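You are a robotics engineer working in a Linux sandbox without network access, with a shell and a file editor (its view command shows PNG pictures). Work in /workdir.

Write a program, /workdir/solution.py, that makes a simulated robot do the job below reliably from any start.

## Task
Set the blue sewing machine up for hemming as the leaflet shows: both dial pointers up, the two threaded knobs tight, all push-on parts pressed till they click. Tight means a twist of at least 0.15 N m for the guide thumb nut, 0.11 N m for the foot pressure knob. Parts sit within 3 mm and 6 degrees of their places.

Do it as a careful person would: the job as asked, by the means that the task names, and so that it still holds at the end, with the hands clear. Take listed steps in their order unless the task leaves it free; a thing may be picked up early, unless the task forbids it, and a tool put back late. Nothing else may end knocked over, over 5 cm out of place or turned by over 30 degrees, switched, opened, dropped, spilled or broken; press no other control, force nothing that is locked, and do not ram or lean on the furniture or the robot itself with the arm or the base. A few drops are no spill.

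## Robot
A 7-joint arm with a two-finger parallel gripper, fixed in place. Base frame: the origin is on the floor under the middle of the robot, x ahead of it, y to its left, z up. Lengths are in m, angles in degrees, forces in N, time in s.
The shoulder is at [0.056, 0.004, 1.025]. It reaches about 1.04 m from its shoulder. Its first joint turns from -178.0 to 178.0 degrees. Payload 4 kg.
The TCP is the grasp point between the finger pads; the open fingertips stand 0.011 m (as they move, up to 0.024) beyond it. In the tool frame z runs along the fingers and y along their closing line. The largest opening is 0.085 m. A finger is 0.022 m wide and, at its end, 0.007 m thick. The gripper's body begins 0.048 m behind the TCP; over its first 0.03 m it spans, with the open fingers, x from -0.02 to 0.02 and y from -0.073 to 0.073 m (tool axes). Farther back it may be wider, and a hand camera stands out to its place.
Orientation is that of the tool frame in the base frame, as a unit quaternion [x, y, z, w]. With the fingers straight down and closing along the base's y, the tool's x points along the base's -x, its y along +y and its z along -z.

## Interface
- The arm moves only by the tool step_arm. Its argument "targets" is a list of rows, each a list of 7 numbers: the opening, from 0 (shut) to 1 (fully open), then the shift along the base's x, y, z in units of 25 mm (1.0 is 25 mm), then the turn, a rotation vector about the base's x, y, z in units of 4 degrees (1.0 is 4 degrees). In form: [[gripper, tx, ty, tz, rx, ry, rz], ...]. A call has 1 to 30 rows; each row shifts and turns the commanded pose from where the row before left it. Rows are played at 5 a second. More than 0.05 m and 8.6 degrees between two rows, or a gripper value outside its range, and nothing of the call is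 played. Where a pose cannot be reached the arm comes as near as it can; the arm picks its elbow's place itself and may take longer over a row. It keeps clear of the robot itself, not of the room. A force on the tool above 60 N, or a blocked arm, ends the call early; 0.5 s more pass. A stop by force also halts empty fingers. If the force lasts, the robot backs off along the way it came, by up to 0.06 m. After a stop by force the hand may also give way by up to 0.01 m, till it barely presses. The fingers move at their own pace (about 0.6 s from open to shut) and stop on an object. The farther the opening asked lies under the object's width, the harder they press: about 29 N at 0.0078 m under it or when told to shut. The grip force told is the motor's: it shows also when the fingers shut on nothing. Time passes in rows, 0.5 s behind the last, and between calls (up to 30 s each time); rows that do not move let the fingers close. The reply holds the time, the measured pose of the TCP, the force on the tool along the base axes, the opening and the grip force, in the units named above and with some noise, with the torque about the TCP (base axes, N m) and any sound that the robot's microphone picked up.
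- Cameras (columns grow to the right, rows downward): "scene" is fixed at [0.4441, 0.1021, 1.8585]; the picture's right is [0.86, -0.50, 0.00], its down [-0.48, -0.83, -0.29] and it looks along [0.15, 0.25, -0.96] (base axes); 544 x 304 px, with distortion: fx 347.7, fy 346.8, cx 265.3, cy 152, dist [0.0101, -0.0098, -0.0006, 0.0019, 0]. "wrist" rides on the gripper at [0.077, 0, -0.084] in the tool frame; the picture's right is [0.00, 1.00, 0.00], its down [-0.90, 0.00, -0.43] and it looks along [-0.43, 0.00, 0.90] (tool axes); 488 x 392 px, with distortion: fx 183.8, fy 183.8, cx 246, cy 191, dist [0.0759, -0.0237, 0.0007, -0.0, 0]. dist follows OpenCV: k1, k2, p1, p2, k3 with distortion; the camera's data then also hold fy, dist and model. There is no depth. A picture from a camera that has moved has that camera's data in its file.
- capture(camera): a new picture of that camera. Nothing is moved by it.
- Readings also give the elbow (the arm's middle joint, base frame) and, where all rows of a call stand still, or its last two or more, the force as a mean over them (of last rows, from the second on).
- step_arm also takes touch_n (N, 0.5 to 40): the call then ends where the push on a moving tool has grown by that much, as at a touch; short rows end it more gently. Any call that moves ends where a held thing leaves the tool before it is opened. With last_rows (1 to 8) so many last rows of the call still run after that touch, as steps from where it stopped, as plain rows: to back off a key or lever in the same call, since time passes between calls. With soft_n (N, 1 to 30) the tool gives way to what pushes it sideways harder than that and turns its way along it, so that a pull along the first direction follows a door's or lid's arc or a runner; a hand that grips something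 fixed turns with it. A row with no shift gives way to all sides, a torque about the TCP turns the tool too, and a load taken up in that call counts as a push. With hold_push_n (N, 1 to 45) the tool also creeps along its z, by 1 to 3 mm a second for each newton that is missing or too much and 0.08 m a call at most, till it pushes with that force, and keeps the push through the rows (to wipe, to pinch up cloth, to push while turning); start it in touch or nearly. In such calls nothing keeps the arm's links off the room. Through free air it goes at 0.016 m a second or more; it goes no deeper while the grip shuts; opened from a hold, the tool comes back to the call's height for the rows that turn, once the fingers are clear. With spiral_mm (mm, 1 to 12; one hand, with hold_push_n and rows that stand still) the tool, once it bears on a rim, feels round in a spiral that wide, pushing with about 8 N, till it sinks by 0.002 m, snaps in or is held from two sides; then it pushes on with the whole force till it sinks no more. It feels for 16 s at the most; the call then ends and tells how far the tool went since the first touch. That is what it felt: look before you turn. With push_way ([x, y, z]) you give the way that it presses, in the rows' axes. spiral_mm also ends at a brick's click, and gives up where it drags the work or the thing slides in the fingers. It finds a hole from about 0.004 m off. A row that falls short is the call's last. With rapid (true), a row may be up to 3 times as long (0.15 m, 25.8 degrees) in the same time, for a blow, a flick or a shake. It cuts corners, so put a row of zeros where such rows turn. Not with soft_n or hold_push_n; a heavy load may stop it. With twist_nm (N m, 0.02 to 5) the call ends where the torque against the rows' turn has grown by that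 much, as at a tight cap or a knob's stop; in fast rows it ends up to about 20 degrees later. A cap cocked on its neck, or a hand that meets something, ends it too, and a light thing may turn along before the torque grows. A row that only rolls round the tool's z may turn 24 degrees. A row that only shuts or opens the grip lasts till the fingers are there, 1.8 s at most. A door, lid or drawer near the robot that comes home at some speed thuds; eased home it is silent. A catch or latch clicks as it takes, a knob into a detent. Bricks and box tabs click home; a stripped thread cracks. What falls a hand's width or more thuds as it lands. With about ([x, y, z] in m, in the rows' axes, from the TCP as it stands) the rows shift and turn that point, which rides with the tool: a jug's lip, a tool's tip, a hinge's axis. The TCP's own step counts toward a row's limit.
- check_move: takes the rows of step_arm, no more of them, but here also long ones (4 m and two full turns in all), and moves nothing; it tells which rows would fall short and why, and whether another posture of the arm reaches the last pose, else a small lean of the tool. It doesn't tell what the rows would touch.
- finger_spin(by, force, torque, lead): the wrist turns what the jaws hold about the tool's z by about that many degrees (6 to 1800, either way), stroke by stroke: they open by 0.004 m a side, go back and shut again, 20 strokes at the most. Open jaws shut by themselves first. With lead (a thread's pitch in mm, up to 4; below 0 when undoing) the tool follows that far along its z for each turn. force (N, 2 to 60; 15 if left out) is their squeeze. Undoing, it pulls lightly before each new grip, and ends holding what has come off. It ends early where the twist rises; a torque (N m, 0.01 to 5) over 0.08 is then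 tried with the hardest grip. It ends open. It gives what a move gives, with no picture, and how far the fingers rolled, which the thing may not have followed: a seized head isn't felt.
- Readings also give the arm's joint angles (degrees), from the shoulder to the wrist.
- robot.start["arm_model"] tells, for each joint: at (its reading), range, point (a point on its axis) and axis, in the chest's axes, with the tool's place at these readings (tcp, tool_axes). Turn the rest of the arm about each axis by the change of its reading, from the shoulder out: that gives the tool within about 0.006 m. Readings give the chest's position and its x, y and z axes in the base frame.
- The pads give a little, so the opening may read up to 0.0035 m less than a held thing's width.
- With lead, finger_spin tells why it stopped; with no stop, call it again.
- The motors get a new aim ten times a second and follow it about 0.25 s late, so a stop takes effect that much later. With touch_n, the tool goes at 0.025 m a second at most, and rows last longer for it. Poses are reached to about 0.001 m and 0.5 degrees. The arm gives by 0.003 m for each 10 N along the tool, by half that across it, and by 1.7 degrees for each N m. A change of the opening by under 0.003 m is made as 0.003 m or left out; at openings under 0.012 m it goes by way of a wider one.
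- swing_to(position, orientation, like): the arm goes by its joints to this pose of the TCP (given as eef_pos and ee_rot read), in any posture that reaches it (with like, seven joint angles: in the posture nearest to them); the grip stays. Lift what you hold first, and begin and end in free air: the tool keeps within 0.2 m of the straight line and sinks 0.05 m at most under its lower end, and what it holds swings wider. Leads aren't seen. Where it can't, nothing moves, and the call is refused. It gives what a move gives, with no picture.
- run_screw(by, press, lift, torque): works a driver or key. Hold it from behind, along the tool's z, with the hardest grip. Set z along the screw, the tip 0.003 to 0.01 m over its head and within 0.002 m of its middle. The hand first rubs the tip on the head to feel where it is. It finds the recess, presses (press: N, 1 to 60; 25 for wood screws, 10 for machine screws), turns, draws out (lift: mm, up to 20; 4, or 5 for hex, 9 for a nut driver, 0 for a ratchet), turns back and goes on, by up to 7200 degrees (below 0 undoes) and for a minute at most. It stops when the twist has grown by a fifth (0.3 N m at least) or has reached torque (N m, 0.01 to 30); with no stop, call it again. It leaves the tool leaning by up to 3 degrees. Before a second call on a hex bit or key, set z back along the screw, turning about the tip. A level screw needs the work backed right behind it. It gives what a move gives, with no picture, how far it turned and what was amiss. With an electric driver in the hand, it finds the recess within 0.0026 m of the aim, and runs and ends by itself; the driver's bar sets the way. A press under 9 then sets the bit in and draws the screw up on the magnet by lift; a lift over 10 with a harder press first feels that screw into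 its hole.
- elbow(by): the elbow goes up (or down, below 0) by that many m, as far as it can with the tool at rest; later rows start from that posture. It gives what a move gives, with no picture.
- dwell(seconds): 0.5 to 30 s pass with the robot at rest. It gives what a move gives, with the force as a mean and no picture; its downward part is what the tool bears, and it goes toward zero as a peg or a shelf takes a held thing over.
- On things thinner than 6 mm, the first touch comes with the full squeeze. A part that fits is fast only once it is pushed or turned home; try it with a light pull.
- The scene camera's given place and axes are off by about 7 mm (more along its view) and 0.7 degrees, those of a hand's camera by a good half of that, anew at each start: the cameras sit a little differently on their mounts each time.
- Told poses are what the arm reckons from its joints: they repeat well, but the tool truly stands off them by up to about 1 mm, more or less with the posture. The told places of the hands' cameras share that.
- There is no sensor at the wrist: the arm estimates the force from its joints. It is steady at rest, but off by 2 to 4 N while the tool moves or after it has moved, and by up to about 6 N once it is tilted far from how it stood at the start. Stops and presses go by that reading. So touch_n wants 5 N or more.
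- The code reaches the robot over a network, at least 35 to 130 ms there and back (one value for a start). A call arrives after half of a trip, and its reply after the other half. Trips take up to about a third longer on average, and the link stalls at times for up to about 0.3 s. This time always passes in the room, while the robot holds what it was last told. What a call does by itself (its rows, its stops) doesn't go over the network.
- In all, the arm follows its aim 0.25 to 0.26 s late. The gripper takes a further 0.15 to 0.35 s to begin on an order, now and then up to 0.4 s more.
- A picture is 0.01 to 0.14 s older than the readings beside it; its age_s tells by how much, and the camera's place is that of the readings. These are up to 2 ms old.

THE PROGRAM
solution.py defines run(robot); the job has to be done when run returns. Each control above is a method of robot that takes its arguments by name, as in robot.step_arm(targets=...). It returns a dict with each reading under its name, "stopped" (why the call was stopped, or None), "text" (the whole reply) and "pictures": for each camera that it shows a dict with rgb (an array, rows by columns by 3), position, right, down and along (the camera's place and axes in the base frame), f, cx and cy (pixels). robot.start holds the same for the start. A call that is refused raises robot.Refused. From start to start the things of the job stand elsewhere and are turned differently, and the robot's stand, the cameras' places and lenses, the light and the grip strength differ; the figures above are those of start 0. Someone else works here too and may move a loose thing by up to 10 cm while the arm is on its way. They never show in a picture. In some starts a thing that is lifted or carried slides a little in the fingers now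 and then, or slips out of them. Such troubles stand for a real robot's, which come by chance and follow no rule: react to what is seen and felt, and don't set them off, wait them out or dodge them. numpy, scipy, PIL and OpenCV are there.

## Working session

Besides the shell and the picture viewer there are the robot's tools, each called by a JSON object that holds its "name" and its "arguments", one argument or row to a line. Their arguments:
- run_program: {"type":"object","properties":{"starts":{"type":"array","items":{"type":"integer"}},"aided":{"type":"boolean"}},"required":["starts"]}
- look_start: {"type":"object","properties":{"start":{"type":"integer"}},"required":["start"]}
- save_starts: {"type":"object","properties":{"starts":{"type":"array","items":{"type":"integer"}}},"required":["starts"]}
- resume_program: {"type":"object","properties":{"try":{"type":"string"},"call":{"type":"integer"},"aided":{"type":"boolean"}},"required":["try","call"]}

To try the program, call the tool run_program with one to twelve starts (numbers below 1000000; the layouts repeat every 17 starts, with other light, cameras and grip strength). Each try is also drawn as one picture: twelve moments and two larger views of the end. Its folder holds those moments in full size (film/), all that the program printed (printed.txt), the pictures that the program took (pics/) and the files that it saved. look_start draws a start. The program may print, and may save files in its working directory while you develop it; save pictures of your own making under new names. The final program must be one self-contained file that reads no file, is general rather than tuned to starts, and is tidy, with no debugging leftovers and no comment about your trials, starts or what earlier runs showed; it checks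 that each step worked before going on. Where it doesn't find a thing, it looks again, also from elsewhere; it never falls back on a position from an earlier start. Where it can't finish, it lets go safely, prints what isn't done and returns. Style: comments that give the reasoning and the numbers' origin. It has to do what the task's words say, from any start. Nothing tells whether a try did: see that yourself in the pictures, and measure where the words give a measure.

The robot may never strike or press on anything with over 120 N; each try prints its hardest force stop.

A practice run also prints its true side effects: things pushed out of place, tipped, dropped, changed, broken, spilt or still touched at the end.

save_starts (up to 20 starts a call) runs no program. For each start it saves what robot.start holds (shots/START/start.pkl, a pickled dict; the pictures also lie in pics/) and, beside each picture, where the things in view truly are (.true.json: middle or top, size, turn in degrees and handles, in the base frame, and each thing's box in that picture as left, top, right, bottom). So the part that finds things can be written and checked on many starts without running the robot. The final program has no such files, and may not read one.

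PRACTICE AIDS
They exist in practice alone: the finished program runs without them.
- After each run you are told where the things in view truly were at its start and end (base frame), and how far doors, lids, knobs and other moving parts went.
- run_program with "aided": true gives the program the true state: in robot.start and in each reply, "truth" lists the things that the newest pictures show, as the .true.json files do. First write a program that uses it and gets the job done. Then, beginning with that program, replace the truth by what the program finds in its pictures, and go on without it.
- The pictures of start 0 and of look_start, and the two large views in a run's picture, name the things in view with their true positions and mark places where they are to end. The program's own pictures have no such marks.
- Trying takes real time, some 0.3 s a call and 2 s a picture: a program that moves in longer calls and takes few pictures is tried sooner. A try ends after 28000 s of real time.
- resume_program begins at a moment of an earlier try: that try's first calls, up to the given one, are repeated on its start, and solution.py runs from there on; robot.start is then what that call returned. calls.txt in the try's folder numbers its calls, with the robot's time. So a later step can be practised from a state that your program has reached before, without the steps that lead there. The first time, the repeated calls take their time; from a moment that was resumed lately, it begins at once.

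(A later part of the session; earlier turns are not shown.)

```bash
cd /workdir && cat src/a_geometry.py src/b_model.py
```

```text
"""Set the blue sewing machine up for hemming, in the order of its leaflet.

The machine is found in the scene picture and measured with the wrist camera,
whose seat on the hand is calibrated on the way. Each part is then looked at
from close by, gripped, measured again in the fingers, fitted and checked.

Lengths are in m and angles in degrees; poses are 4 x 4 matrices in the base
frame. The sizes of the machine, the parts and the hand were measured in
calibrated pictures.
"""
import time
from dataclasses import dataclass, replace

import cv2
import numpy as np
from scipy.optimize import least_squares
from scipy.sparse.csgraph import dijkstra
from scipy.spatial.transform import Rotation

X, Y, Z = np.eye(3)
TABLE = 0.74  # height of the table top, level with the foot of the arm


class Trouble(Exception):
    """A step did not work; it may be tried again."""


# ----------------------------------------------------------------- geometry

def unit(v):
    v = np.asarray(v, float)
    return v / np.maximum(np.linalg.norm(v, axis=-1, keepdims=True), 1e-12)


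def shift(offset):
    offset = np.asarray(offset, float)
    pose = np.tile(np.eye(4), offset.shape[:-1] + (1, 1))
    pose[..., :3, 3] = offset
    return pose


def turn(axis, degrees):
    """Rotation about an axis; an array of angles gives an array of poses."""
    angle = np.radians(degrees)[..., None, None]
    skew = np.zeros((4, 4))
    skew[:3, :3] = np.cross(np.eye(3), unit(axis))
    return np.eye(4) + np.sin(angle) * skew + (1 - np.cos(angle)) * (skew @ skew)


def nudge(change):
    """The pose for a shift and a rotation vector (radians), six numbers."""
    pose = shift(change[:3])
    pose[:3, :3] = Rotation.from_rotvec(change[3:6]).as_matrix()
    return pose


def apply(pose, points):
    points = np.asarray(points, float)
    moved = points @ np.swapaxes(pose[..., :3, :3], -1, -2)
    return moved + (pose[..., None, :3, 3] if pose.ndim > 2 and points.ndim > 1
                    else pose[..., :3, 3])


def inverse(pose):
    return np.linalg.inv(pose)


def flat_pose(x, y, z, yaw=0.0):
    return shift([x, y, z]) @ turn(Z, yaw)


def heading(vector):
    return np.degrees(np.arctan2(vector[..., 1], vector[..., 0]))


def wrap(degrees):
    return (degrees + 180) % 360 - 180


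def angle_between(a, b):
    return np.degrees(np.arccos(np.clip(np.sum(unit(a) * unit(b), -1), -1, 1)))


def pointing_down(azimuth, lean):
    """The hand pointing down with its camera towards `azimuth`. It leans about
    the closing line, its back towards the camera's side if `lean` is above 0."""
    return turn(Z, azimuth) @ turn(Y, lean) @ turn(X, 180.0)


@dataclass
class Solid:
    """An upright box; `rounding` of its upright edges makes it a cylinder."""
    frame: np.ndarray
    half: np.ndarray
    rounding: float = 0.0

    def distance(self, points):
        beyond = np.abs((points - self.frame[:3, 3]) @ self.frame[:3, :3]) - self.half
        x, y, z = beyond[..., 0] + self.rounding, beyond[..., 1] + self.rounding, beyond[..., 2]
        side = (np.hypot(np.maximum(x, 0), np.maximum(y, 0))
                + np.minimum(np.maximum(x, y), 0) - self.rounding)
        return (np.hypot(np.maximum(side, 0), np.maximum(z, 0))
                + np.minimum(np.maximum(side, z), 0))

    def placed(self, pose):
        return Solid(pose @ self.frame, self.half, self.rounding)

    def points(self, step=0.012):
        """A grid of points that fills the solid out to its surface."""
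        ticks = [np.linspace(-h, h, int(np.ceil(2 * h / step)) + 1) for h in self.half]
        grid = np.stack(np.meshgrid(*ticks), -1).reshape(-1, 3)
        if self.rounding:
            radius = np.maximum(np.hypot(grid[:, 0], grid[:, 1]), self.rounding)
            grid[:, :2] *= (self.rounding / radius)[:, None]
        return apply(self.frame, grid)


def box(x, y, z):
    """A box from its (low, high) limits along each axis."""
    limits = np.sort(np.array([x, y, z], float))
    return Solid(shift(limits.mean(1)), (limits[:, 1] - limits[:, 0]) / 2)


def cylinder(radius, z, x=0.0, y=0.0):
    return Solid(shift([x, y, np.mean(z)]), np.array([radius, radius, (z[1] - z[0]) / 2]), radius)


def distance_to(solids, points):
    """Signed distance of each point from the nearest solid, up to 0.1 m."""
    nearest = np.full(points.shape[:-1], 0.1)
    cloud = points.reshape(-1, 3)
    middle = (cloud.max(0) + cloud.min(0)) / 2
    spread = np.linalg.norm(cloud.max(0) - middle)
    for solid in solids:
        if solid.distance(middle) < spread + 0.1:
            nearest = np.minimum(nearest, solid.distance(points))
    return nearest


# ------------------------------------------------------------- hand and arm

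OPEN = 0.085
FINGER_HALF = 0.011
CAMERA = shift([0.077, 0, -0.084]) @ turn(Y, -25.5) @ turn(Z, 90.0)


def fingertip(gap):
    """How far the fingertips stand beyond the TCP. They ride on 57 mm links,
    which gives the stated 11 mm when open and 24 mm when shut."""
    swing = np.arcsin(gap / 2 / 0.0571 - 0.096)
    return 0.011 + 0.0571 * (np.cos(swing) - 0.7627)


def fingers(gap):
    tip, inner = fingertip(gap), gap / 2
    return [box(x, (side * inner, side * (inner + thick)), z)
            for side in (-1, 1)
            for x, thick, z in (((-FINGER_HALF, FINGER_HALF), 0.007, (tip - 0.01, tip)),
                                ((-FINGER_HALF, FINGER_HALF), 0.012, (tip - 0.042, tip - 0.01)))]


def hand_body(gap):
    """The finger links, the gripper's body and the camera with its bracket."""
    tip, inner = fingertip(gap), gap / 2
    elbow = 0.061 + 0.012 * gap / OPEN
    knuckle = inner + 0.028
    links = [box((-0.018, 0.018), (side * min(inner, 0.02 if k else 1), side * out), z)
             for side in (-1, 1)
             for k, (out, z) in enumerate((
                 (knuckle, (tip - 0.058, tip - 0.042)),
                 ((knuckle + elbow) / 2 + 0.004, (tip - 0.076, tip - 0.058)),
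                 (elbow, (tip - 0.102, tip - 0.076))))]
    return links + [box((-0.02, 0.02), (-0.025, 0.025), (-0.1, -0.048)),
                    cylinder(0.038, (-0.17, -0.098)),
                    box((-0.056, -0.036), (-0.014, 0.014), (-0.12, -0.083)),
                    box((0.05, 0.097), (-0.014, 0.014), (-0.118, -0.083)),
                    box((0.036, 0.077), (-0.046, 0.046), (-0.172, -0.135))]


def cloud(solids, step=0.012):
    return np.vstack([solid.points(step) for solid in solids])


class Kinematics:
    """The arm from robot.start["arm_model"]: shoulder and wrist are nearly ball joints."""

    SWIVELS = np.arange(-60.0, 61.0, 10.0)

    def __init__(self, start):
        model, chest = start["arm_model"], np.array(start["chest position"])
        self.at, self.range = np.array(model["at"]), np.array(model["range"])
        self.points, self.axes = np.array(model["point"]) + chest, unit(model["axis"])
        self.tool = shift(np.array(model["tcp"]) + chest)
        self.tool[:3, :3] = Rotation.from_matrix(np.array(model["tool_axes"]).T).as_matrix()
        self.shoulder = np.array([*self.points[0, :2], self.points[1, 2]])
        chain = [self.points[1], self.points[3], self.points[5], self.tool[:3, 3]]
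        self.upper, self.fore, self.hand = np.linalg.norm(np.diff(chain, axis=0), axis=1)

    def forward(self, q):
        """Tool poses, joint points and joint axes for postures (n x 7)."""
        pose = np.tile(np.eye(4), (len(q), 1, 1))
        points, axes = [], []
        for joint, (point, axis) in enumerate(zip(self.points, self.axes)):
            points.append(apply(pose, point))
            axes.append(pose[:, :3, :3] @ axis)
            pose = pose @ shift(point) @ turn(axis, q[:, joint] - self.at[joint]) @ shift(-point)
        return pose @ self.tool, np.stack(points, 1), np.stack(axes, 1)

    def refine(self, q, targets, rounds=8):
        """Postures near q that come as close to the target poses as the joints allow."""
        for _ in range(rounds):
            tool, points, axes = self.forward(q)
            spin = Rotation.from_matrix(targets[:, :3, :3] @ np.swapaxes(tool[:, :3, :3], 1, 2))
            error = np.hstack([targets[:, :3, 3] - tool[:, :3, 3], 0.3 * spin.as_rotvec()])
            rates = np.concatenate([np.cross(axes, tool[:, None, :3, 3] - points), 0.3 * axes], 2)
            normal = np.swapaxes(rates, 1, 2) @ rates + 2e-4 * np.eye(6)
            change = np.degrees(rates @ np.linalg.solve(normal, error[..., None]))[..., 0]
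            change /= np.maximum(1, np.abs(change).max(1, keepdims=True) / 15)
            q = np.clip(q + change, self.range[:, 0] + 2, self.range[:, 1] - 2)
        return q

    def postures(self, targets):
        """Elbow-up postures for poses (n x 4 x 4) with their costs, in closed form:
        one for each swivel of the elbow and each side to which the wrist can bend."""
        span = targets[:, :3, 3] - self.hand * targets[:, :3, 2] - self.shoulder
        reach, along = np.linalg.norm(span, axis=1)[:, None], unit(span)
        bend = (reach ** 2 - self.upper ** 2 - self.fore ** 2) / (2 * self.upper * self.fore)
        rise = (reach ** 2 + self.upper ** 2 - self.fore ** 2) / (2 * self.upper * reach)
        rise = np.arccos(np.clip(rise, -1, 1))[..., None]
        side = unit(np.cross(Z, along))
        swivel = np.radians(self.SWIVELS)[None, :, None]
        out = np.cos(swivel) * np.cross(along, side)[:, None] + np.sin(swivel) * side[:, None]
        upper = np.cos(rise) * along[:, None] + np.sin(rise) * out
        q1, q2 = heading(upper), angle_between(upper, Z)
        frame = turn(Z, q1) @ turn(Y, q2)
        q3 = -heading(np.einsum("nsi,nsij->nsj", span[:, None] - self.upper * upper,
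                                frame[..., :3, :3]))
        q4 = np.degrees(np.arccos(np.clip(bend, -1, 1))) + 0 * q3
        frame = frame @ turn(Z, -q3) @ turn(Y, q4)
        wrist = np.swapaxes(frame[..., :3, :3], -1, -2) @ (targets @ turn(Z, 180.0))[:, None, :3, :3]
        q5, q6 = -heading(wrist[..., :, 2]), angle_between(wrist[..., :, 2], Z)
        q7 = wrap(heading(wrist[..., 2, :]) + 180)
        q = np.concatenate([np.stack([q1, q2, q3, q4, q5, q6, q7], -1),
                            np.stack([q1, q2, q3, q4, wrap(q5 + 180), -q6, wrap(q7 + 180)], -1)], 1)
        # Near the stretched elbow and the straight wrist small moves need big joint turns.
        margin = np.minimum(q - self.range[:, 0], self.range[:, 1] - q)
        margin[..., 3] = np.minimum(margin[..., 3], q[..., 3] - 12)
        margin[..., 5] = np.minimum(margin[..., 5], np.abs(q[..., 5]) - 5)
        cost = ((np.maximum(0, 1 - margin / 20) ** 2).sum(-1) * 2
                + (np.tile(self.SWIVELS, 2) / 50) ** 2 + (q[..., 5] < 0))
        # The scene camera's pole stands behind the shoulder.
        usable = (margin.min(-1) > 4) & (np.abs(q[..., 0]) < 125) & (np.abs(q[..., 2]) < 100)
        return q, np.where(usable, cost, np.inf)

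    def link_clearance(self, solids, q):
        """Room between the solids and the arm's links, which taper at the wrist."""
        points = self.forward(q)[1]
        share = np.linspace(0, 1, 7)[None, :, None]
        spine = np.concatenate([points[:, a, None] * (1 - share) + points[:, b, None] * share
                                for a, b in ((2, 3), (3, 5), (5, 6))], 1)
        radius = np.r_[np.full(14, 0.058), 0.058, 0.052, 0.046, np.full(4, 0.04)]
        return (distance_to(solids, spine) - radius).min(1)


# -------------------------------------------------------------- the machine
# Its frame: on the table under the middle of the black patch on top,
# x towards the handwheel, y towards the leaflet.

BED, TOP = 0.055, 0.205
FRONT, RIGHT = -0.0432, 0.108  # the faces of the column
WELL, WELL_RIM = (-0.1425, -0.0785), 0.051
STUD, GUIDE_PIN = (-0.0705, -0.081), (-0.0435, -0.081)
KNOB_STUD = (-0.1425, -0.0027)
COVER_HOLES = (-0.092, -0.045, 0.023, 0.088)
DIAL_X, UPPER_SHAFT, LOWER_SHAFT = 0.0755, 0.1655, 0.098

MACHINE = [
    box((-0.189, 0.113), (-0.123, 0.05), (0, BED)),
    box((-0.21, 0.134), (-0.05, -0.025), (0, 0.008)),  # the lugs that bolt it down
    box((-0.169, -0.113), (FRONT, 0.034), (0.085, TOP)),  # head
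    box((-0.153, -0.132), (-0.034, 0.005), (BED, 0.085)),  # presser foot
    box((-0.113, 0.042), (-0.034, 0.034), (0.135, TOP)),  # arm
    box((0.042, RIGHT), (FRONT, 0.037), (BED, TOP)),  # column
]
FITTINGS = [
    box((-0.021, -0.003), (0.034, 0.048), (0.15, 0.274)),  # thread hook
    box((RIGHT, 0.131), (-0.009, 0.001), (UPPER_SHAFT - 0.005, UPPER_SHAFT + 0.005)),
    cylinder(0.004, (BED, 0.071), *STUD),
    cylinder(0.004, (TOP, 0.216), *KNOB_STUD),
    *(cylinder(0.006, (TOP, top), x) for x, top in zip(COVER_HOLES, (0.217, 0.225, 0.217, 0.231))),
    *(box((DIAL_X - 0.004, DIAL_X + 0.004), (-0.058, FRONT), (z - 0.004, z + 0.004))
      for z in (UPPER_SHAFT, LOWER_SHAFT)),
]
# The leaflet's stand and the wall, with the play in where they stand.
FURNITURE = [
    box((-0.35, 0.15), (0.192, 0.6), (0.16, 0.2)),
    box((-0.35, -0.27), (0.2, 0.6), (0, 0.2)),
    box((0.06, 0.15), (0.2, 0.6), (0, 0.2)),
    *(box((-0.33, 0.13), (0.215 + 0.04 * k, 0.6), (0.2, 0.26 + 0.06 * k)) for k in range(5)),
    box((-1.0, 1.0), (0.42, 0.8), (0, 1.2)),
]
```

```bash
cd /workdir && cat src/c_motion.py
```

```text
# ------------------------------------------------------------------- motion

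class Motion:
    """Moves the arm among known solids and keeps its latest readings."""

    def __init__(self, robot):
        self.robot = robot
        self.reading = robot.start
        self.arm = Kinematics(robot.start)
        self.opening = OPEN  # the opening that is asked for
        self.load = []  # solids of the held part, in the tool frame
        self.heard = ""

    @property
    def tool(self):
        pose = shift(self.reading["eef_pos"])
        pose[:3, :3] = Rotation.from_quat(self.reading["ee_rot"]).as_matrix()
        return pose

    @property
    def joints(self):
        return np.array(self.reading["joint angles"])

    @property
    def gap(self):
        return self.reading["finger_gap"]

    @property
    def force(self):
        return np.array(self.reading["wrist_force"])

    def call(self, control, **arguments):
        self.reading = getattr(self.robot, control)(**arguments)
        self.heard += self.reading["text"]
        return self.reading["stopped"]

    def play(self, rows, **options):
        """Play rows of (shift in m, rotation vector in degrees); tells why they stopped."""
        targets = [[self.opening / OPEN, *map(float, row[:3] / 0.025), *map(float, row[3:] / 4)]
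                   for row in rows]
        for first in range(0, len(targets), 30):
            stopped = self.call("step_arm", targets=targets[first:first + 30], **options)
            if stopped:
                return stopped
        return None

    def rest(self, rows=1, **options):
        return self.play(np.zeros((rows, 6)), **options)

    def grip(self, opening):
        self.opening = float(np.clip(opening, 0, OPEN))
        self.rest()

    def follow(self, poses, **options):
        """Go through the poses, one a row."""
        poses = np.array([self.tool, *poses])
        spins = Rotation.from_matrix(poses[1:, :3, :3] @ np.swapaxes(poses[:-1, :3, :3], 1, 2))
        rows = np.hstack([np.diff(poses[:, :3, 3], axis=0), spins.as_rotvec(degrees=True)])
        return self.play(rows, **options)

    def straight(self, target, stride=0.02, **options):
        """Go to a pose in a straight line, `stride` m a row."""
        tool = self.tool
        spin = Rotation.from_matrix(target[:3, :3] @ tool[:3, :3].T).as_rotvec(degrees=True)
        way = np.r_[target[:3, 3] - tool[:3, 3], spin]
        count = int(max(np.linalg.norm(way[:3]) / stride, np.linalg.norm(spin) / 8)) + 1
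        return self.play(np.tile(way / count, (count, 1)), **options)

    def reach(self, target, stride=0.02, within=0.0004):
        """A straight move through free air that has to arrive."""
        for _ in range(2):
            if self.miss(target) > within and self.straight(target, stride):
                raise Trouble("the hand met something on its way")
        if self.miss(target) > within + 0.003:
            raise Trouble("the hand fell short of its pose")

    def miss(self, target):
        """How far the tool is from a pose; a turn counts by its arc at 0.06 m."""
        error = inverse(target) @ self.tool
        return max(np.linalg.norm(error[:3, 3]), 0.06 * Rotation.from_matrix(error[:3, :3]).magnitude())

    def clearance(self, solids, q, points):
        tools = self.arm.forward(q)[0]
        return np.minimum(distance_to(solids, apply(tools, points)).min(1),
                          self.arm.link_clearance(solids, q))

    def rate(self, solids, ways):
        """The best posture and its cost for each way (n x k poses, joined by straight moves)."""
        q, cost = self.arm.postures(ways.reshape(-1, 4, 4))
        q, cost = q.reshape(*ways.shape[:2], -1, 7), cost.reshape(*ways.shape[:2], -1).max(1)
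        cost[np.ptp(q, axis=1).max(-1) > 100] = np.inf  # a joint would pass through its end
        for _ in range(4):
            best = cost.argmin(1)
            chosen = q[np.arange(len(q)), :, best]
            room = self.arm.link_clearance(solids, chosen.reshape(-1, 7)).reshape(len(q), -1).min(1)
            costs = np.where(room > 0.006, cost.min(1), np.inf)
            cost[room <= 0.006, best[room <= 0.006]] = np.inf
        return chosen[:, 0], costs

    def route(self, solids, goal):
        """Legs (posture, posture, room) that lead to the goal by free joint moves. Out of
        and into narrow places the hand moves straight; all other legs keep 22 mm of room."""
        nodes, straight = [self.joints, goal], {}
        tools = self.arm.forward(np.array(nodes))[0]
        points = cloud(fingers(self.gap) + hand_body(self.gap) + self.load, 0.014)
        room = self.clearance(solids, np.array(nodes), points)
        for end in (0, 1):
            for way, steps in ((Z, 7), (unit(Z - 2 * tools[end, :3, 2]), 4)):
                last = end
                for step in range(1, steps + 1):
                    raised = shift(0.05 * step * way) @ tools[end]
                    nodes.append(self.arm.refine(nodes[last][None], raised[None])[0])
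                    needed = min(0.002, room[end] - 0.002)
                    straight[last, len(nodes) - 1] = straight[len(nodes) - 1, last] = needed
                    last = len(nodes) - 1
        # High over the table's near edge the wrist can turn freely.
        nodes = np.vstack(nodes + [[heading(tool[:3, 3] - self.arm.shoulder), 12, 0, 72, 0, 85, end[6]]
                                   for tool in tools for end in nodes[:2]])
        length = np.linalg.norm((nodes[:, None] - nodes) * [1, 1, 1, 1, 0.6, 0.6, 0.4], axis=2) + 15
        narrow = self.clearance(solids, nodes, points) < 0.022
        blocked = narrow[:, None] | narrow
        for leg in straight:
            blocked[leg], length[leg] = False, length[leg] - 10
        length[blocked] = np.inf
        rooms = {}
        while True:
            total, before = dijkstra(length, indices=0, return_predecessors=True)
            if not np.isfinite(total[1]):
                raise Trouble("no free way for the arm")
            path = [1]
            while path[0]:
                path.insert(0, before[path[0]])
            legs = list(zip(path, path[1:]))
            unchecked = [leg for leg in legs if leg not in rooms]
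            if not unchecked:
                return [(nodes[a], nodes[b], rooms[a, b], (a, b) in straight) for a, b in legs]
            a, b = unchecked[0]
            q = np.linspace(nodes[a], nodes[b], int(length[a, b] / 2.5) + 3)
            rooms[a, b] = self.clearance(solids, q, points).min()
            if rooms[a, b] < straight.get((a, b), 0.022):
                length[a, b] = length[b, a] = np.inf

    def travel(self, solids, target, posture):
        """Go to a pose in the given posture."""
        goal = self.arm.refine(posture[None], target[None])[0]
        for a, b, room, straight in self.route(solids, goal):
            for begin, end in self.swings(a, b):
                if straight or not self.swing(end):
                    self.glide(begin, end, 0.04 if room > 0.012 else 0.015)
        self.reach(target)

    def swings(self, a, b):
        """Split a joint move until each piece is within what swing_to accepts."""
        share = np.linspace(0, 1, 9)[:, None]
        track = self.arm.forward(a + share * (b - a))[0][:, :3, 3]
        bulge = np.linalg.norm(track - track[0] - share * (track[-1] - track[0]), axis=1).max()
        if bulge < 0.12 and track[:, 2].min() > track[[0, -1], 2].min() - 0.03:
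            return [(a, b)]
        return self.swings(a, (a + b) / 2) + self.swings((a + b) / 2, b)

    def swing(self, q):
        """Go to a posture by the joints; False if the robot's own planner declines."""
        pose = self.arm.forward(q[None])[0][0]
        try:
            stopped = self.call("swing_to", position=pose[:3, 3].tolist(), like=q.tolist(),
                                orientation=Rotation.from_matrix(pose[:3, :3]).as_quat().tolist())
        except self.robot.Refused:
            return False
        if stopped:
            raise Trouble("the arm met something on its way")
        return True

    def glide(self, a, b, stride):
        """Lead the tool, row by row, along the way that a joint move would take it."""
        fine = self.arm.forward(np.linspace(a, b, 21))[0]
        steps = np.linalg.norm(np.diff(fine[:, :3, 3], axis=0), axis=1) / stride
        spins = Rotation.from_matrix(fine[1:, :3, :3] @ np.swapaxes(fine[:-1, :3, :3], 1, 2))
        count = int(20 * max(steps.max(), np.degrees(spins.magnitude().max()) / 7)) + 1
        self.reach(fine[0], within=0.004)
        if self.follow(self.arm.forward(np.linspace(a, b, count + 1)[1:])[0]):
            raise Trouble("the hand met something on its way")
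```

```bash
cd /workdir && cat src/d_vision.py src/e_parts.py src/f_sight.py src/g_plan.py
```

```text
# ------------------------------------------------------------------- vision
# An outline is an n x 4 x 3 array. For each of its points it holds the place, the
# direction of the edge, the outward direction, and the weights of red, green and
# blue by which the inside exceeds the outside (all zero where that is not known).

ANY, DARKER, LIGHTER, LESS_BLUE = (0, 0, 0), (-0.6, -0.6, -0.6), (0.6, 0.6, 0.6), (1, 0, -1)


def outline(points, along, out, contrast):
    return np.stack(np.broadcast_arrays(points, unit(along), unit(out), np.array(contrast, float)), 1)


def ring(radius, z, x=0.0, y=0.0, contrast=ANY):
    count = int(np.clip(radius / 0.0004, 10, 48))
    out = turn(Z, np.arange(count) * 360 / count)[:, :3, 0]
    return outline([x, y, z] + radius * out, np.cross(Z, out), out, contrast)


def line(a, b, out, contrast=ANY, step=0.004):
    a, b = np.array(a, float), np.array(b, float)
    count = max(3, int(np.linalg.norm(b - a) / step))
    return outline(a + (np.arange(count)[:, None] + 1) / (count + 1) * (b - a), b - a, out, contrast)


def polygon(corners, z, contrast=ANY, step=0.004):
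    """A level outline through corners that run anticlockwise."""
    corners = np.c_[corners, np.full(len(corners), z)]
    return np.vstack([line(a, b, np.cross(b - a, Z), contrast, step)
                      for a, b in zip(corners, np.roll(corners, -1, 0))])


def rectangle(x, y, z, contrast=ANY, step=0.004):
    return polygon([(x[0], y[0]), (x[1], y[0]), (x[1], y[1]), (x[0], y[1])], z, contrast, step)


def moved(pose, edges):
    edges = edges.copy()
    edges[:, :3] = edges[:, :3] @ pose[:3, :3].T
    edges[:, 0] += pose[:3, 3]
    return edges


class View:
    """A picture with its camera. A wrist picture also knows the hand that is in it."""

    def __init__(self, picture, tcp=None, hand=()):
        self.rgb = picture["rgb"].astype(np.float32)
        self.focal = np.array([picture["f"], picture.get("fy", picture["f"])])
        self.centre = np.array([picture["cx"], picture["cy"]])
        self.dist = np.array(picture.get("dist", np.zeros(5)))
        self.told = shift(picture["position"])
        axes = np.array([picture["right"], picture["down"], picture["along"]]).T
        self.told[:3, :3] = Rotation.from_matrix(axes).as_matrix()
        if tcp is not None:
            # Counting from the TCP's reading keeps seeing and moving in one frame.
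            self.tool = self.told @ inverse(CAMERA)
            self.tool[:3, 3] = tcp
            self.told = self.tool @ CAMERA
        self.hand = hand
        self.seat(np.eye(4))
        self.mask_hand()

    def seat(self, mount):
        """Correct the camera's told pose by how it truly sits on its mount."""
        self.pose = self.told @ mount
        self.eye = self.pose[:3, 3]

    def mask_hand(self, margin=6):
        height, width = self.rgb.shape[:2]
        covered = np.zeros((height, width), np.uint8)
        for solid in self.hand:
            points = apply(self.tool, solid.points(0.008))
            points = points[(points - self.eye) @ self.pose[:3, 2] > 0.02]
            if len(points):
                cv2.fillConvexPoly(covered, cv2.convexHull(self.project(points).astype(np.int32)), 1)
        self.free = 1 - cv2.dilate(covered, np.ones((2 * margin + 1,) * 2)).astype(np.float32)
        self.free[:3] = self.free[-3:] = self.free[:, :3] = self.free[:, -3:] = 0

    def project(self, points):
        """Pixels of base-frame points; those behind or far beside land outside."""
        local = (points - self.eye) @ self.pose[:3, :3]
        flat = local[..., :2] / np.maximum(local[..., 2:], 1e-3)
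        r2 = np.minimum((flat ** 2).sum(-1, keepdims=True), 3.0)
        k1, k2, p1, p2, k3 = self.dist
        cross = 2 * flat[..., :1] * flat[..., 1:]
        bent = (flat * (1 + r2 * (k1 + r2 * (k2 + r2 * k3)))
                + cross * [p1, p2] + (r2 + 2 * np.minimum(flat ** 2, 3.0)) * [p2, p1])
        return bent * self.focal + self.centre

    def sample(self, pixels, image=None, method=cv2.INTER_LINEAR):
        grid = np.clip(pixels, -99, 9999).reshape(len(pixels), -1, 2).astype(np.float32)
        values = cv2.remap(self.rgb if image is None else image, grid, None, method)
        return values.reshape(pixels.shape[:-1] + values.shape[2:])

    def sees(self, points, solids=()):
        """Which points are in the picture, and hidden neither by the hand nor by a solid."""
        seen = self.sample(self.project(points), self.free) > 0.99
        if seen.any() and len(solids):
            away = np.r_[0.002:0.02:0.003, 0.02:0.3:0.012][:, None, None]
            towards = self.eye - points[seen]
            rays = points[seen] + away * unit(towards)
            before = away[..., 0] < np.linalg.norm(towards, axis=-1)
            seen[seen] = ~((distance_to(solids, rays) < -0.0006) & before).any(0)
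        return seen

    def trace(self, edges, reach):
        """Look across each outline point for the strongest edge within `reach` pixels.
        Gives its pixel, the normal there, and whether there is an edge at all."""
        at = self.project(edges[:, 0])
        along = unit(self.project(edges[:, 0] + 1e-4 * edges[:, 1]) - at)
        normal = along[:, ::-1] * [1, -1]
        outward = self.project(edges[:, 0] + 1e-4 * edges[:, 2]) - at
        normal *= np.where((normal * outward).sum(1, keepdims=True) < 0, -1, 1)
        steps = np.arange(-reach - 1, reach + 1.01, 0.25)
        grid = (at[:, None, None] + steps[:, None, None] * normal[:, None, None]
                + np.array([[-0.8], [0], [0.8]]) * along[:, None, None])
        profile = self.sample(grid, method=cv2.INTER_CUBIC).mean(2)
        drop = (profile[:, :-6] - profile[:, 6:]) / (profile.mean(1, keepdims=True) + 12)
        strength = np.where(edges[:, 3].any(1)[:, None], np.einsum("nsc,nc->ns", drop, edges[:, 3]),
                            np.linalg.norm(drop, axis=2))
        peak = strength[:, 1:-1].argmax(1) + 1
        low, top, high = (strength[np.arange(len(at)), peak + k] for k in (-1, 0, 1))
        between = np.clip(0.5 * (low - high) / np.minimum(low - 2 * top + high, -1e-9), -1, 1)
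        offset = steps[peak + 3] + 0.25 * between
        return at + offset[:, None] * normal, normal, (top > 0.05) & (top >= np.maximum(low, high))


def fit_edges(scene, spread, reaches, start=None):
    """Find the unknowns for which the outlines of `scene(unknowns)`, pairs of view and
    outline, lie on the pictures' edges. `spread` is how far each may be from zero.
    Gives the unknowns and, for each pair, the share of points that lie on an edge."""
    spread = np.array(spread, float)
    values = np.zeros(len(spread)) if start is None else start
    for reach in reaches:
        traced = [view.trace(edges, reach) for view, edges in scene(values)]

        def gaps(values):
            return [((view.project(edges[:, 0]) - at) * normal).sum(1)[found]
                    for (view, edges), (at, normal, found) in zip(scene(values), traced)]

        values = least_squares(lambda v: np.concatenate(gaps(v) + [0.5 * v / spread]), values,
                               loss="cauchy", f_scale=max(0.4, reach / 4), x_scale=spread,
                               max_nfev=12).x
    return values, np.array([(np.abs(gap) < 0.8).sum() / len(found)
                             for gap, (_, _, found) in zip(gaps(values), traced)])


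def align(views, edges, pose, spread, solids=(), reaches=(4, 2.5, 1.5)):
    """Lay a thing's outline on the pictures. `spread` bounds the shifts along and the turns
    (radians) about its own axes. Gives its pose and the share of the outline that fits."""
    free = np.flatnonzero(spread)
    shown = [(view, edges[view.sees(moved(pose, edges)[:, 0], solids)]) for view in views]
    shown = [(view, seen) for view, seen in shown if len(seen) >= 6]
    if not shown:
        return pose, 0.0

    def pose_for(values):
        return pose @ nudge(values @ np.eye(6)[free])

    values, shares = fit_edges(lambda v: [(view, moved(pose_for(v), seen)) for view, seen in shown],
                               np.array(spread)[free], reaches)
    return pose_for(values), np.average(shares, weights=[len(seen) for _, seen in shown])


# ---------------------------------------------------------------- the parts
# A part's frame stands under its middle as it lies there, z up.

ALL_ROUND = tuple(range(-180, 180, 15))
LEANS = (0, -12, 12, -24, 24, -36, -48)


@dataclass(eq=False)
class Part:
    name: str
    shape: list  # solids
    seat: np.ndarray  # where it belongs, in the machine's frame
    entry: float  # how far before its seat it meets its pin or socket
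    width: float  # between the finger pads
    hold: tuple  # x of the grip, and the height of the lowest fingertip
    sides: tuple = ALL_ROUND  # azimuths from which it can be gripped
    keyed: bool = False  # its turn on the seat matters
    leans: tuple = LEANS
    rests: float = 0.0  # height of its foot over the table, where it lies

    def grasp(self, lean, aside=0.0):
        """The tool pose for a grip from azimuth 0. The more the hand leans, the nearer
        the pads' lowest corner comes to the axis, so that they keep a long contact."""
        pose, side = pointing_down(0.0, lean), np.sign(lean)
        offset = FINGER_HALF * np.cos(np.radians(lean)) * max(0, 1 - abs(lean) / 50)
        corner = apply(pose, [side * FINGER_HALF, 0, fingertip(self.width)])
        return shift([side * offset + aside, 0, self.hold[1]] - corner) @ pose

    def grasps(self, lean, aside=0.0):
        return shift(self.hold[0] * X) @ turn(Z, np.array(self.sides, float)) @ self.grasp(lean, aside)


def disc(name, radius, height, seat, entry, hold, **more):
    return Part(name, [cylinder(radius, (0, height))], seat, entry, 2 * radius, (0, hold), **more)


def on_top(hole, height):
    return shift([COVER_HOLES[hole], 0, height])


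def on_front(height):
    """A dial's seat: its face to the front and its pointer, the part's x, up."""
    return shift([DIAL_X, FRONT - 0.002, height]) @ turn(X, 90.0) @ turn(Z, 90.0)


CASE = disc("bobbin case", 0.016, 0.0145, shift([*WELL, 0.0365]), 0.0145, 0.008)
BOBBIN = disc("wound bobbin", 0.0102, 0.012, shift([*WELL, 0.0385]), 0.0125, 0.005)
LID = Part("bobbin cover", [box((-0.023, 0.023), (-0.027, 0.027), (0, 0.004)),
                            box((-0.002, 0.002), (-0.012, 0.012), (0.004, 0.012))],
           shift([*WELL, WELL_RIM]), 0.004, 0.004, (0, 0.0055), (-90, 90), True, rests=0.012)
GUIDE = Part("hem guide", [box((-0.036, 0.039), (-0.011, 0.011), (0, 0.003)),
                           box((-0.039, -0.036), (-0.028, 0.028), (0, 0.016))],
             shift([STUD[0] - 0.0023, STUD[1], BED]), 0.016, 0.003, (-0.0375, 0.005), (-90, 90), True)
NUT = disc("guide thumb nut", 0.0115, 0.011, shift([*STUD, BED + 0.003]), 0.013, 0.003, leans=(24,))
LENGTH_DIAL = disc("length dial", 0.0215, 0.018, on_front(LOWER_SHAFT), 0.011, 0.004, keyed=True,
                   leans=(-24, -36, -48))
STITCH_DIAL = replace(LENGTH_DIAL, name="stitch dial", seat=on_front(UPPER_SHAFT))
HANDWHEEL = disc("small handwheel", 0.0275, 0.022,
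                 shift([RIGHT + 0.0068, KNOB_STUD[1], UPPER_SHAFT]) @ turn(Y, 90.0), 0.0155, 0.004,
                 leans=(-36, -48, -56, -64))
COVER = Part("top cover", [box((-0.109, 0.109), (-0.028, 0.028), (0, 0.012))],
             shift([-0.001, 0, TOP]), 0.026, 0.056, (0.028, 0.003), (0, 180), True)
KNOB = disc("foot pressure knob", 0.0125, 0.018, shift([*KNOB_STUD, TOP]), 0.011, 0.006)
POST = Part("thread guide post", [cylinder(0.003, (0, 0.012)), cylinder(0.008, (0.012, 0.037))],
            on_top(0, TOP), 0.012, 0.015, (0, 0.022), rests=0.008)
TENSION = disc("tension wheel", 0.0115, 0.014, on_top(1, TOP + 0.012), 0.008, 0.004)
BARE_BOBBIN = disc("bare steel bobbin", 0.01, 0.012, on_top(3, TOP + 0.012), 0.014, 0.002)
SPOOL_PIN = Part("spool pin", [cylinder(0.0033, (0, 0.087)), cylinder(0.009, (0.012, 0.014))],
                 on_top(2, TOP), 0.012, 0.0065, (0, 0.04), rests=0.008)
FELT = disc("spool felt", 0.016, 0.005, on_top(2, TOP + 0.014), 0.073, 0.0005, rests=0.012)
SPOOL = disc("hemming thread spool", 0.016, 0.056, on_top(2, TOP + 0.019), 0.068, 0.03)
CAP = disc("spool cap", 0.017, 0.014, on_top(2, TOP + 0.075), 0.012, 0.0015)

# In the order of the leaflet.
PARTS = (CASE, BOBBIN, LID, GUIDE, NUT, LENGTH_DIAL, STITCH_DIAL, HANDWHEEL, COVER, KNOB,
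         POST, TENSION, BARE_BOBBIN, SPOOL_PIN, FELT, SPOOL, CAP)


# ------------------------------------------------------- finding the machine

MACHINE_EDGES = np.vstack([
    rectangle((-0.103, 0.103), (-0.022, 0.022), TOP, DARKER, 0.007),  # the black patch
    ring(0.0167, WELL_RIM, *WELL, LESS_BLUE),
    rectangle((-0.1725, -0.0973), (-0.0489, 0.0011), BED + 0.0006, LESS_BLUE),  # needle plate
])


def level_grid(frame, x, y, step):
    """Points of a level rectangle in a frame, row by row along y."""
    grid = np.meshgrid(np.arange(*x, step), np.arange(*y, step), [0.0])
    return apply(frame, np.stack(grid, -1)[:, :, 0])


def spot_machine(view, centre, half, yaws):
    """Seek the machine's top, a black patch in a blue frame, within `half` of `centre`.
    Gives a score (about 1 for the machine) and the machine's pose."""
    step = 0.004
    grid = level_grid(flat_pose(*centre, TABLE + TOP), *[(-half - 0.17, half + 0.17)] * 2, step)
    pixels = view.project(grid)
    rgb, free = view.sample(pixels), view.sample(pixels, view.free)
    log = np.log(rgb + 10)
    light = np.where(free > 0.5, log.mean(2), np.log(100)).astype(np.float32)
    # Blue paint has about as much blue as red and green; the warm room has far less.
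    blue = (np.clip((log[..., 2] - log[..., 0] + 0.17) / 0.12, 0, 1) * (rgb.sum(2) > 120)
            * np.clip((log[..., 2] - log[..., 1] + 0.22) / 0.08, 0, 1) * free)
    best = (0.0, None)
    for yaw in yaws:
        x, y, _ = np.moveaxis(apply(turn(Z, -yaw), level_grid(np.eye(4), *[(-0.172, 0.174)] * 2, step)), 2, 0)
        patch = (abs(x) < 0.1) & (abs(y) < 0.019)
        frame = (x > -0.165) & (x < 0.11) & (abs(y) < 0.032) & ((abs(x) > 0.105) | (abs(y) > 0.024))
        patch, frame = (np.float32(mask / mask.sum()) for mask in (patch, frame))
        score = (np.clip(cv2.filter2D(light, -1, frame - patch), 0, 1.2)
                 * np.clip(cv2.filter2D(blue, -1, frame - patch / 2), 0, 1))
        at = np.unravel_index(score.argmax(), score.shape)
        if score[at] > best[0]:
            best = (score[at], flat_pose(*grid[at][:2], TABLE, yaw))
    return best


def calibrate(views, machine, mount, reaches):
    """Fit the machine's pose and the camera's seat to all views at once. The machine's
    edges fix the camera's turn; the open fingers fix its place against the hand."""
    solids = [solid.placed(machine) for solid in MACHINE + FITTINGS]
    shown = [(view, MACHINE_EDGES[view.sees(moved(machine, MACHINE_EDGES)[:, 0], solids)]) for view in views]
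    shown = [(view, edges) for view, edges in shown if len(edges) > 25]

    def poses(values):
        return machine @ nudge(np.r_[values[:3], 0, 0, values[3]]), mount @ nudge(values[4:])

    def scene(values):
        pose, seat = poses(values)
        for view in views:
            view.seat(seat)
        return ([(view, moved(pose, edges)) for view, edges in shown]
                + [(view, moved(view.tool, FINGER_EDGES)) for view in views if len(FINGER_EDGES)])

    values, shares = fit_edges(scene, [0.01, 0.01, 0.0005, 0.03] + [0.004] * 3 + [0.008] * 3, reaches)
    scene(values)
    return *poses(values), shares
FINGER_EDGES=np.zeros((0,4,3))


# ------------------------------------------------------------ choosing grips

@dataclass
class Carry:
    """One way to take a part from where it lies to where it goes."""
    cost: float
    pick: np.ndarray  # tool poses
    place: np.ndarray
    pick_posture: np.ndarray
    place_posture: np.ndarray
    grasp: np.ndarray  # the tool in the frame of the part
    opening: float


def ease(motion, solids, tools, way, gap):
    """Posture and cost for each tool pose that is approached along `way`, with the
    fingers at `gap`. Poses that leave the hand little room cost more."""
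    ways = np.stack([shift(share * way) @ tools for share in (1.0, 0.5, 0.0)], 1)
    q, cost = motion.rate(solids, ways)
    tips, body = cloud(fingers(gap), 0.006), cloud(hand_body(gap))
    for k in np.flatnonzero(np.isfinite(cost)):
        room = min(distance_to(solids, apply(ways[k], body)).min() - 0.003,
                   distance_to(solids[1:], apply(ways[k], tips)).min() + 0.001)
        cost[k] += np.inf if room < 0 else 3 * max(0, 1 - room / 0.012) ** 2
    return q, cost
```

```bash
cd /workdir && cat dev/x0.py dev/data.py dev/c1.py dev/survey0.py dev/sheet.py dev/dry.py; ls runs shots | head -100
```

```text
import pickle,re
np.set_printoptions(suppress=True,linewidth=200,legacy="1.25")
M0=flat_pose(0.6197,0.2776,TABLE,-45)
W0={'bobbin case':(.5,.193,-52),'wound bobbin':(.316,.232,-114),'hem guide':(.282,.324,-43),'top cover':(.442,.152,-45),'spool felt':(.361,.395,-45),'hemming thread spool':(.757,.159,-158),'bare steel bobbin':(.621,.072,153),'bobbin cover':(.314,.442,-45),'stitch dial':(.649,.008,79),'length dial':(.703,.099,-19),'small handwheel':(.825,.207,77),'foot pressure knob':(.366,.284,-101),'thread guide post':(.356,.491,-45),'tension wheel':(.35,.156,55),'spool pin':(.406,.442,-45),'spool cap':(.704,.391,150),'guide thumb nut':(.614,.414,-27)}
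class Dev(Motion):
    def __init__(s,robot,done=()):
        if 'arm_model' not in robot.start: robot.start.update(MODEL)
        super().__init__(robot); s.M=M0; s.log=[]
        s.at={p:flat_pose(*W0[p.name][:2],TABLE+p.rests,W0[p.name][2]) for p in PARTS}
        for p in done: s.at[p]=M0@p.seat
        s.verbose=False
    def call(s,c,**a):
        try: r=super().call(c,**a)
        except s.robot.Refused as e: print('REFUSED',c,s.joints.round(),np.round(a.get('like',0)),np.round(a.get('position',0),3),e); raise
        if 'heard' in s.reading['text']: print('   HEARD',c,s.reading['text'].split('heard')[1][:30])
        return r
    def say(s,tag):
        t=[l for l in s.reading['text'].split('\n') if not re.match(r'(time_s|eef_pos|ee_rot|wrist_force|torque|finger_gap|finger_force|joint angles|elbow|joints allow a turn about the tool.s z of|chest \w+|mean force):',l)]
        r=s.reading; print(' ',tag,r['time_s'],(apply(inverse(s.M),r['eef_pos'])*1e3).round(1),'F',(s.force@s.M[:3,:3]).round(0),'T',r['torque'],'g',r['finger_gap'],r['finger_force'],'|',' '.join(t)[:130])
    def solids(s,but=None):
        return [box((-1,2),(-2,2),(0,TABLE))]+[x.placed(s.M) for x in MACHINE+FITTINGS+FURNITURE]+[x.placed(T) for p,T in s.at.items() if p is not but for x in p.shape]
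    def cap(s,tag,p=None):
        time.sleep(0.15); r=s.robot.capture(camera='wrist')
        s.log.append(dict(tag=tag,part=p and p.name,pic=r['pictures']['wrist'],reading={k:v for k,v in s.reading.items() if k!='pictures'},truth=r.get('truth')))
        for t in r.get('truth') or []:
            if p and t['name']==p.name:
                print('  truth',tag,(apply(inverse(s.M),t['centre'])*1e3).round(1),t.get('yaw'),t.get('tilt'),t.get('foot_top_z')); return t
    def save(s): pickle.dump(dict(log=s.log),open('log.pkl','wb'))
    def plan(s,p,seat=None,lift=0.05,leans=None):
        seat=s.M@p.seat if seat is None else seat; so=s.solids(p); best=None
        for lean in leans or p.leans:
            lean,aside=lean if isinstance(lean,tuple) else (lean,0); G=p.grasps(lean,aside); op=min(OPEN,p.width+0.016)
            qa,ca=ease(s,so,s.at[p]@G,lift*Z,op)
            Gb=G if p is not CASE and p is not BOBBIN else shift(0.011*Z)@G
            qb,cb=ease(s,so,seat@Gb,seat[:3,2]*(p.entry+0.025),p.width+0.006)
            if p in (CASE,BOBBIN): cb=cb+(np.abs(np.array(p.sides)+90)/30)**2
            if p.keyed: a=b=int((ca+cb).argmin())
            else: a,b=int(ca.argmin()),int(cb.argmin())
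            c=ca[a]+cb[b]+(lean/40)**2
            if best is None or c<best.cost: best=Carry(c,s.at[p]@G[a],seat@G[b],qa[a],qb[b],G[b],op); tag=(lean,aside,p.sides[a],p.sides[b],ca[a].round(1),cb[b].round(1))
        print(p.name,tag); return best
    def pick(s,p,c,lift=0.05,squeeze=0.0):
        s.load=[]; s.travel(s.solids(),shift(lift*Z)@c.pick,c.pick_posture); s.grip(c.opening)
        t=s.cap('hover',p)
        if t and np.linalg.norm(np.array(t['centre'][:2])-s.at[p][:2,3])>0.003:
            print('  MOVED'); s.at[p][:2,3]=t['centre'][:2]; return False
        s.reach(shift(0.015*Z)@c.pick); s.straight(c.pick,0.005,touch_n=8); s.grip(squeeze); s.say('grip')
        s.straight(shift(lift*Z)@c.pick); s.cap('held',p); s.at.pop(p)
        s.load=[x.placed(inverse(c.grasp)) for x in p.shape]; return True
    def fetch(s,p,lift=0.05,**k):
        while True:
            c=s.plan(p,lift=lift,**k)
            if not np.isfinite(c.cost): raise Trouble('no plan')
            if s.pick(p,c,lift): return c
    def bring(s,p,c,before=0.003):
        ax=(s.M@p.seat)[:3,2]
        s.travel(s.solids(),shift(ax*(p.entry+0.025))@c.place,c.place_posture); s.cap('over',p)
        s.reach(shift(ax*(p.entry+before))@c.place); return ax
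    def restow(s,p,xy,yaw=0,leans=(0,(0,0.006),(0,-0.006),6,-6,12,-12,-24,-36)):
        T=s.M@flat_pose(*xy,0,yaw); c=s.fetch(p,seat=T,leans=leans)
        s.travel(s.solids(),shift(0.04*Z)@c.place,c.place_posture); s.reach(shift(0.006*Z)@c.place); s.straight(shift(0.0005*Z)@c.place,0.003)
        s.leave(p,Z,0.012); s.at[p]=T
    def fit(s,p,c,ax,F=25):
        r=s.straight(shift(-0.002*ax)@c.place,0.004,touch_n=7); s.say(f'slide, left {(s.tool[:3,3]-c.place[:3,3])@ax*1e3:.1f}'); s.cap('in',p)
        if (s.tool[:3,3]-c.place[:3,3])@ax>max(0.004,p.entry-0.004): s.rest(10,hold_push_n=F,push_way=list(-ax),spiral_mm=4); s.say('spiral')
        else:
            for f in (10,16,22,F):
                s.rest(5,hold_push_n=f,push_way=list(-ax)); s.say(f'push {f} left {(s.tool[:3,3]-c.place[:3,3])@ax*1e3:.1f}')
                if 'heard' in s.reading['text']: break
        s.cap('in',p)
    def leave(s,p,ax,by=0.006,back=0.05):
        s.grip(s.gap+by); s.load=[]; s.at[p]=s.M@p.seat; s.straight(shift(ax*back)@s.tool); s.cap('after',p)
import sys,pickle,glob,time; sys.path.insert(0,'.')
from solution import *
np.set_printoptions(suppress=True,linewidth=200,legacy='1.25')
def wview(e):
    g=e['reading']['finger_gap']; return View(e['pic'],e['reading']['eef_pos'],fingers(g)+hand_body(g))
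def old():
    for r in ('012_start0','013_start1','013_start2','013_start4','013_start5','013_start6','013_start8'):
        d=pickle.load(open(f'runs/{r}/log.pkl','rb')); yield r,d
def save(n,im): cv2.imwrite(n,np.ascontiguousarray(np.clip(im,0,255).astype(np.uint8)[:,:,::-1]))
def draw(v,edges,crop,k):
    l,t,r,b=crop; im=cv2.resize(v.rgb[t:b,l:r],None,fx=k,fy=k,interpolation=cv2.INTER_CUBIC)
    for p in (v.project(edges[:,0])-[l,t]+0.5)*k-0.5: cv2.circle(im,tuple(int(round(x)) for x in np.clip(p,-9999,9999)),1,(0,255,255),-1)
    return im
from data import *
P=np.load('dev/poses.npy'); ims=[]; out={}
for r,d in old():
    t=time.time(); k=d['layout']; V=[wview(e) for e in d['log'] if e['tag'] in 'msc']
    s,M=spot_machine(V[0],P[k,1:3],0.04,P[k,3]+np.arange(-6,7,1.5))
    M,m,sh=calibrate(V[:1],M,np.eye(4),(6,4,2)); M,m,sh=calibrate(V,M,m,(5,3,1.5,1.5))
    print(r,round(s,2),M[:3,3].round(4),heading(M[:3,0]).round(2),(m[:3,3]*1e3).round(1),Rotation.from_matrix(m[:3,:3]).as_rotvec(degrees=True).round(2),sh.round(1),round(time.time()-t,1))
    out[r]=(M,m)
    tip=fingertip(OPEN); E=np.vstack([line((x,s*0.0425,-0.025),(x,s*0.0425,tip),X) for x in(-0.011,0.011) for s in(-1,1)]+[line((-0.011,s*0.0425,tip),(0.011,s*0.0425,tip),Z) for s in(-1,1)])
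    v=V[4]; 
    if len(ims)<4: ims.append(np.hstack([draw(v,moved(v.tool,E),c,4) for c in ((105,215,200,310),(292,215,387,310))]))
pickle.dump(out,open('dev/cal.pkl','wb'))
save('v/a.png',np.vstack([np.hstack(ims[:2]),np.hstack(ims[2:])]))

import pickle
def rough_machine(view, centre, half, res):
    n=int(2*half/res); g=(np.arange(n)-n//2)*res
    P=np.stack([*np.meshgrid(g+centre[0],g+centre[1]),np.full((n,n),TABLE+TOP)],-1)
    im=view.sample(view.project(P)); L=np.log(im+10)
    lum=L.mean(2); blue=np.clip((L[...,2]-L[...,0]+0.17)/0.12,0,1)*np.clip((0.22-L[...,1]+L[...,2])/0.08,0,1)*(im.sum(2)>150)
    k=int(0.18/res); g=(np.arange(2*k+1)-k)*res; XX,YY=np.meshgrid(g,g); best=[]
    for a in range(0,360,3):
        x=XX*np.cos(np.radians(a))+YY*np.sin(np.radians(a)); y=-XX*np.sin(np.radians(a))+YY*np.cos(np.radians(a))
        dark=(abs(x)<0.1)&(abs(y)<0.019); fr=(x>-0.165)&(x<0.11)&(abs(y)<0.032)&~((abs(x)<0.105)&(abs(y)<0.024))
        dark=(dark/dark.sum()).astype(np.float32); fr=(fr/fr.sum()).astype(np.float32)
        s=np.clip(cv2.filter2D(lum,-1,fr-dark),0,1.5)*np.clip(cv2.filter2D(blue,-1,fr-dark*0.5),0,1)
        j,i=np.unravel_index(np.argmax(s),s.shape); best.append((s[j,i],*P[j,i,:2],a))
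    return max(best)
def run(robot):
    m=Motion(robot); log=[]
    def cap(tag,cam='wrist'):
        time.sleep(0.3); r=robot.capture(camera=cam)
        log.append(dict(tag=tag,pic=r['pictures'][cam],reading={k:v for k,v in m.reading.items() if k!='pictures'},truth=r.get('truth')))
        return View(r['pictures'][cam],m.gap)
    e=np.array(robot.start['eef_pos'])
    k=int(np.argmin([np.linalg.norm(e-x) for x in EEF])); M=flat_pose(*POSES[k][:2],TABLE,POSES[k][2])
    solids=[s.placed(M) for s in MACHINE+FITTINGS+FURNITURE]+[box((-1,2),(-2,2),(0,TABLE+0.1))]
    pts=cloud(fingers(OPEN)+hand_body(OPEN),0.016)
    def look(eye,heights,azs,leans,tag):
        opts=[(h,a,l) for h in heights for a in azs for l in leans]
        T=np.array([M@pointing_down(a,l) for h,a,l in opts])
        T[:,:3,3]=np.array([apply(M,[*eye,h]) for h,a,l in opts])-T[:,:3,:3]@CAMERA[:3,3]
        q,c=m.rate(solids,T[:,None]); o=np.array(opts)
        c=c+(o[:,0]-heights[0])*15+((o[:,2]-leans[0])/20)**2+(wrap(o[:,1]-azs[0])/45)**2
        c[distance_to(solids,apply(T,pts)).min(1)<0.035]=np.inf
        i=int(c.argmin())
        if not np.isfinite(c[i]): print(tag,'none'); return
        t=time.process_time()
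        try: m.travel(solids,T[i],q[i])
        except Trouble as e: print(tag,opts[i],e,q[i].round()); return
        print(tag,opts[i],round(c[i],1),np.abs(q[i]-m.joints).max().round(1),m.reading['time_s'],round(time.process_time()-t,1))
        cap(tag)
    H=(0.27,0.31,0.35,0.39,0.43,0.47); A=lambda a:[a+d for d in (0,-20,20,-40,40,-60,60)]; L=(-15,-25,-35,-45,-5)
    look((-0.03,-0.08),H[3:],A(90),L,'m')
    for g in (0.0,OPEN):
        m.grip(g); cap('g')
    for eye in ((-0.16,-0.2),(-0.38,-0.2),(-0.4,0.0),(-0.3,0.13),(-0.1,0.12),(0.08,0.12),(0.27,0.12),(0.24,-0.04),(0.26,-0.22),(0.05,-0.21)):
        look(eye,H,A(90),L,'s')
    look((0.05,-0.1),H,A(180),(0,-10,10,-20),'c'); look((-0.12,-0.12),H,A(-60),(0,-10,10,20),'c'); look((-0.15,-0.06),H,A(0),(0,-10,10,-20),'c')
    for g in (0.04,0.0): m.grip(g); cap('g')
    cap('scene','scene')
    pickle.dump(dict(log=log,layout=k,start=robot.start),open('log.pkl','wb'))
import sys,cv2,glob,numpy as np,os
# sheet.py run cols scale idx...   (idx into the sorted wrist pictures; crop via env CROP=l,t,r,b)
run,cols,sc=sys.argv[1],int(sys.argv[2]),float(sys.argv[3])
d=glob.glob(f'runs/{run}*')[0]
f=sorted(glob.glob(d+'/pics/*wrist.png'),key=lambda x:int(os.path.basename(x).split('_')[0]))
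idx=[]
for a in sys.argv[4:]:
    if ':' in a:
        l,h=a.split(':'); idx+=list(range(len(f)))[int(l) if l else None:int(h) if h else None]
    else: idx.append(int(a))
l,t,r,b=map(int,os.environ.get('CROP','0,0,488,300').split(','))
ims=[]
for i in idx:
    im=cv2.resize(cv2.imread(f[i])[t:b,l:r],None,fx=sc,fy=sc,interpolation=cv2.INTER_CUBIC)
    ims.append(cv2.putText(im,f'{i}/{os.path.basename(f[i])[:-10]}',(3,15),0,0.5,(0,255,0),1))
while len(ims)%cols: ims.append(ims[0]*0)
cv2.imwrite('v/a.png',np.vstack([np.hstack(ims[i:i+cols]) for i in range(0,len(ims),cols)])); print(len(f))
import sys,pickle,time; sys.path.insert(0,'.')
import solution as S, numpy as np
class R: start=pickle.load(open('shots/0/start.pkl','rb'))
d=S.Dev(R)
for p in S.PARTS:
    t=time.time(); c=d.plan(p); print('    ',round(time.time()-t,1)); d.at[p]=d.M@p.seat
runs:
002_start1
003_start0
004_start0
005_start0
006_start0
007_start0
008_start0
009_start0
010_start0
011_start0
012_start0
013_start1
013_start2
013_start4
013_start5
013_start6
013_start8
014_start0
015_start0
016_start0
017_start0
018_start0
019_start0
020_start0
021_start0
022_start0
023_start0
024_start0
025_start0
026_start0
027_start0

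shots:
0
1
10
11
12
13
14
15
16
2
3
4
5
6
7
8
9
```

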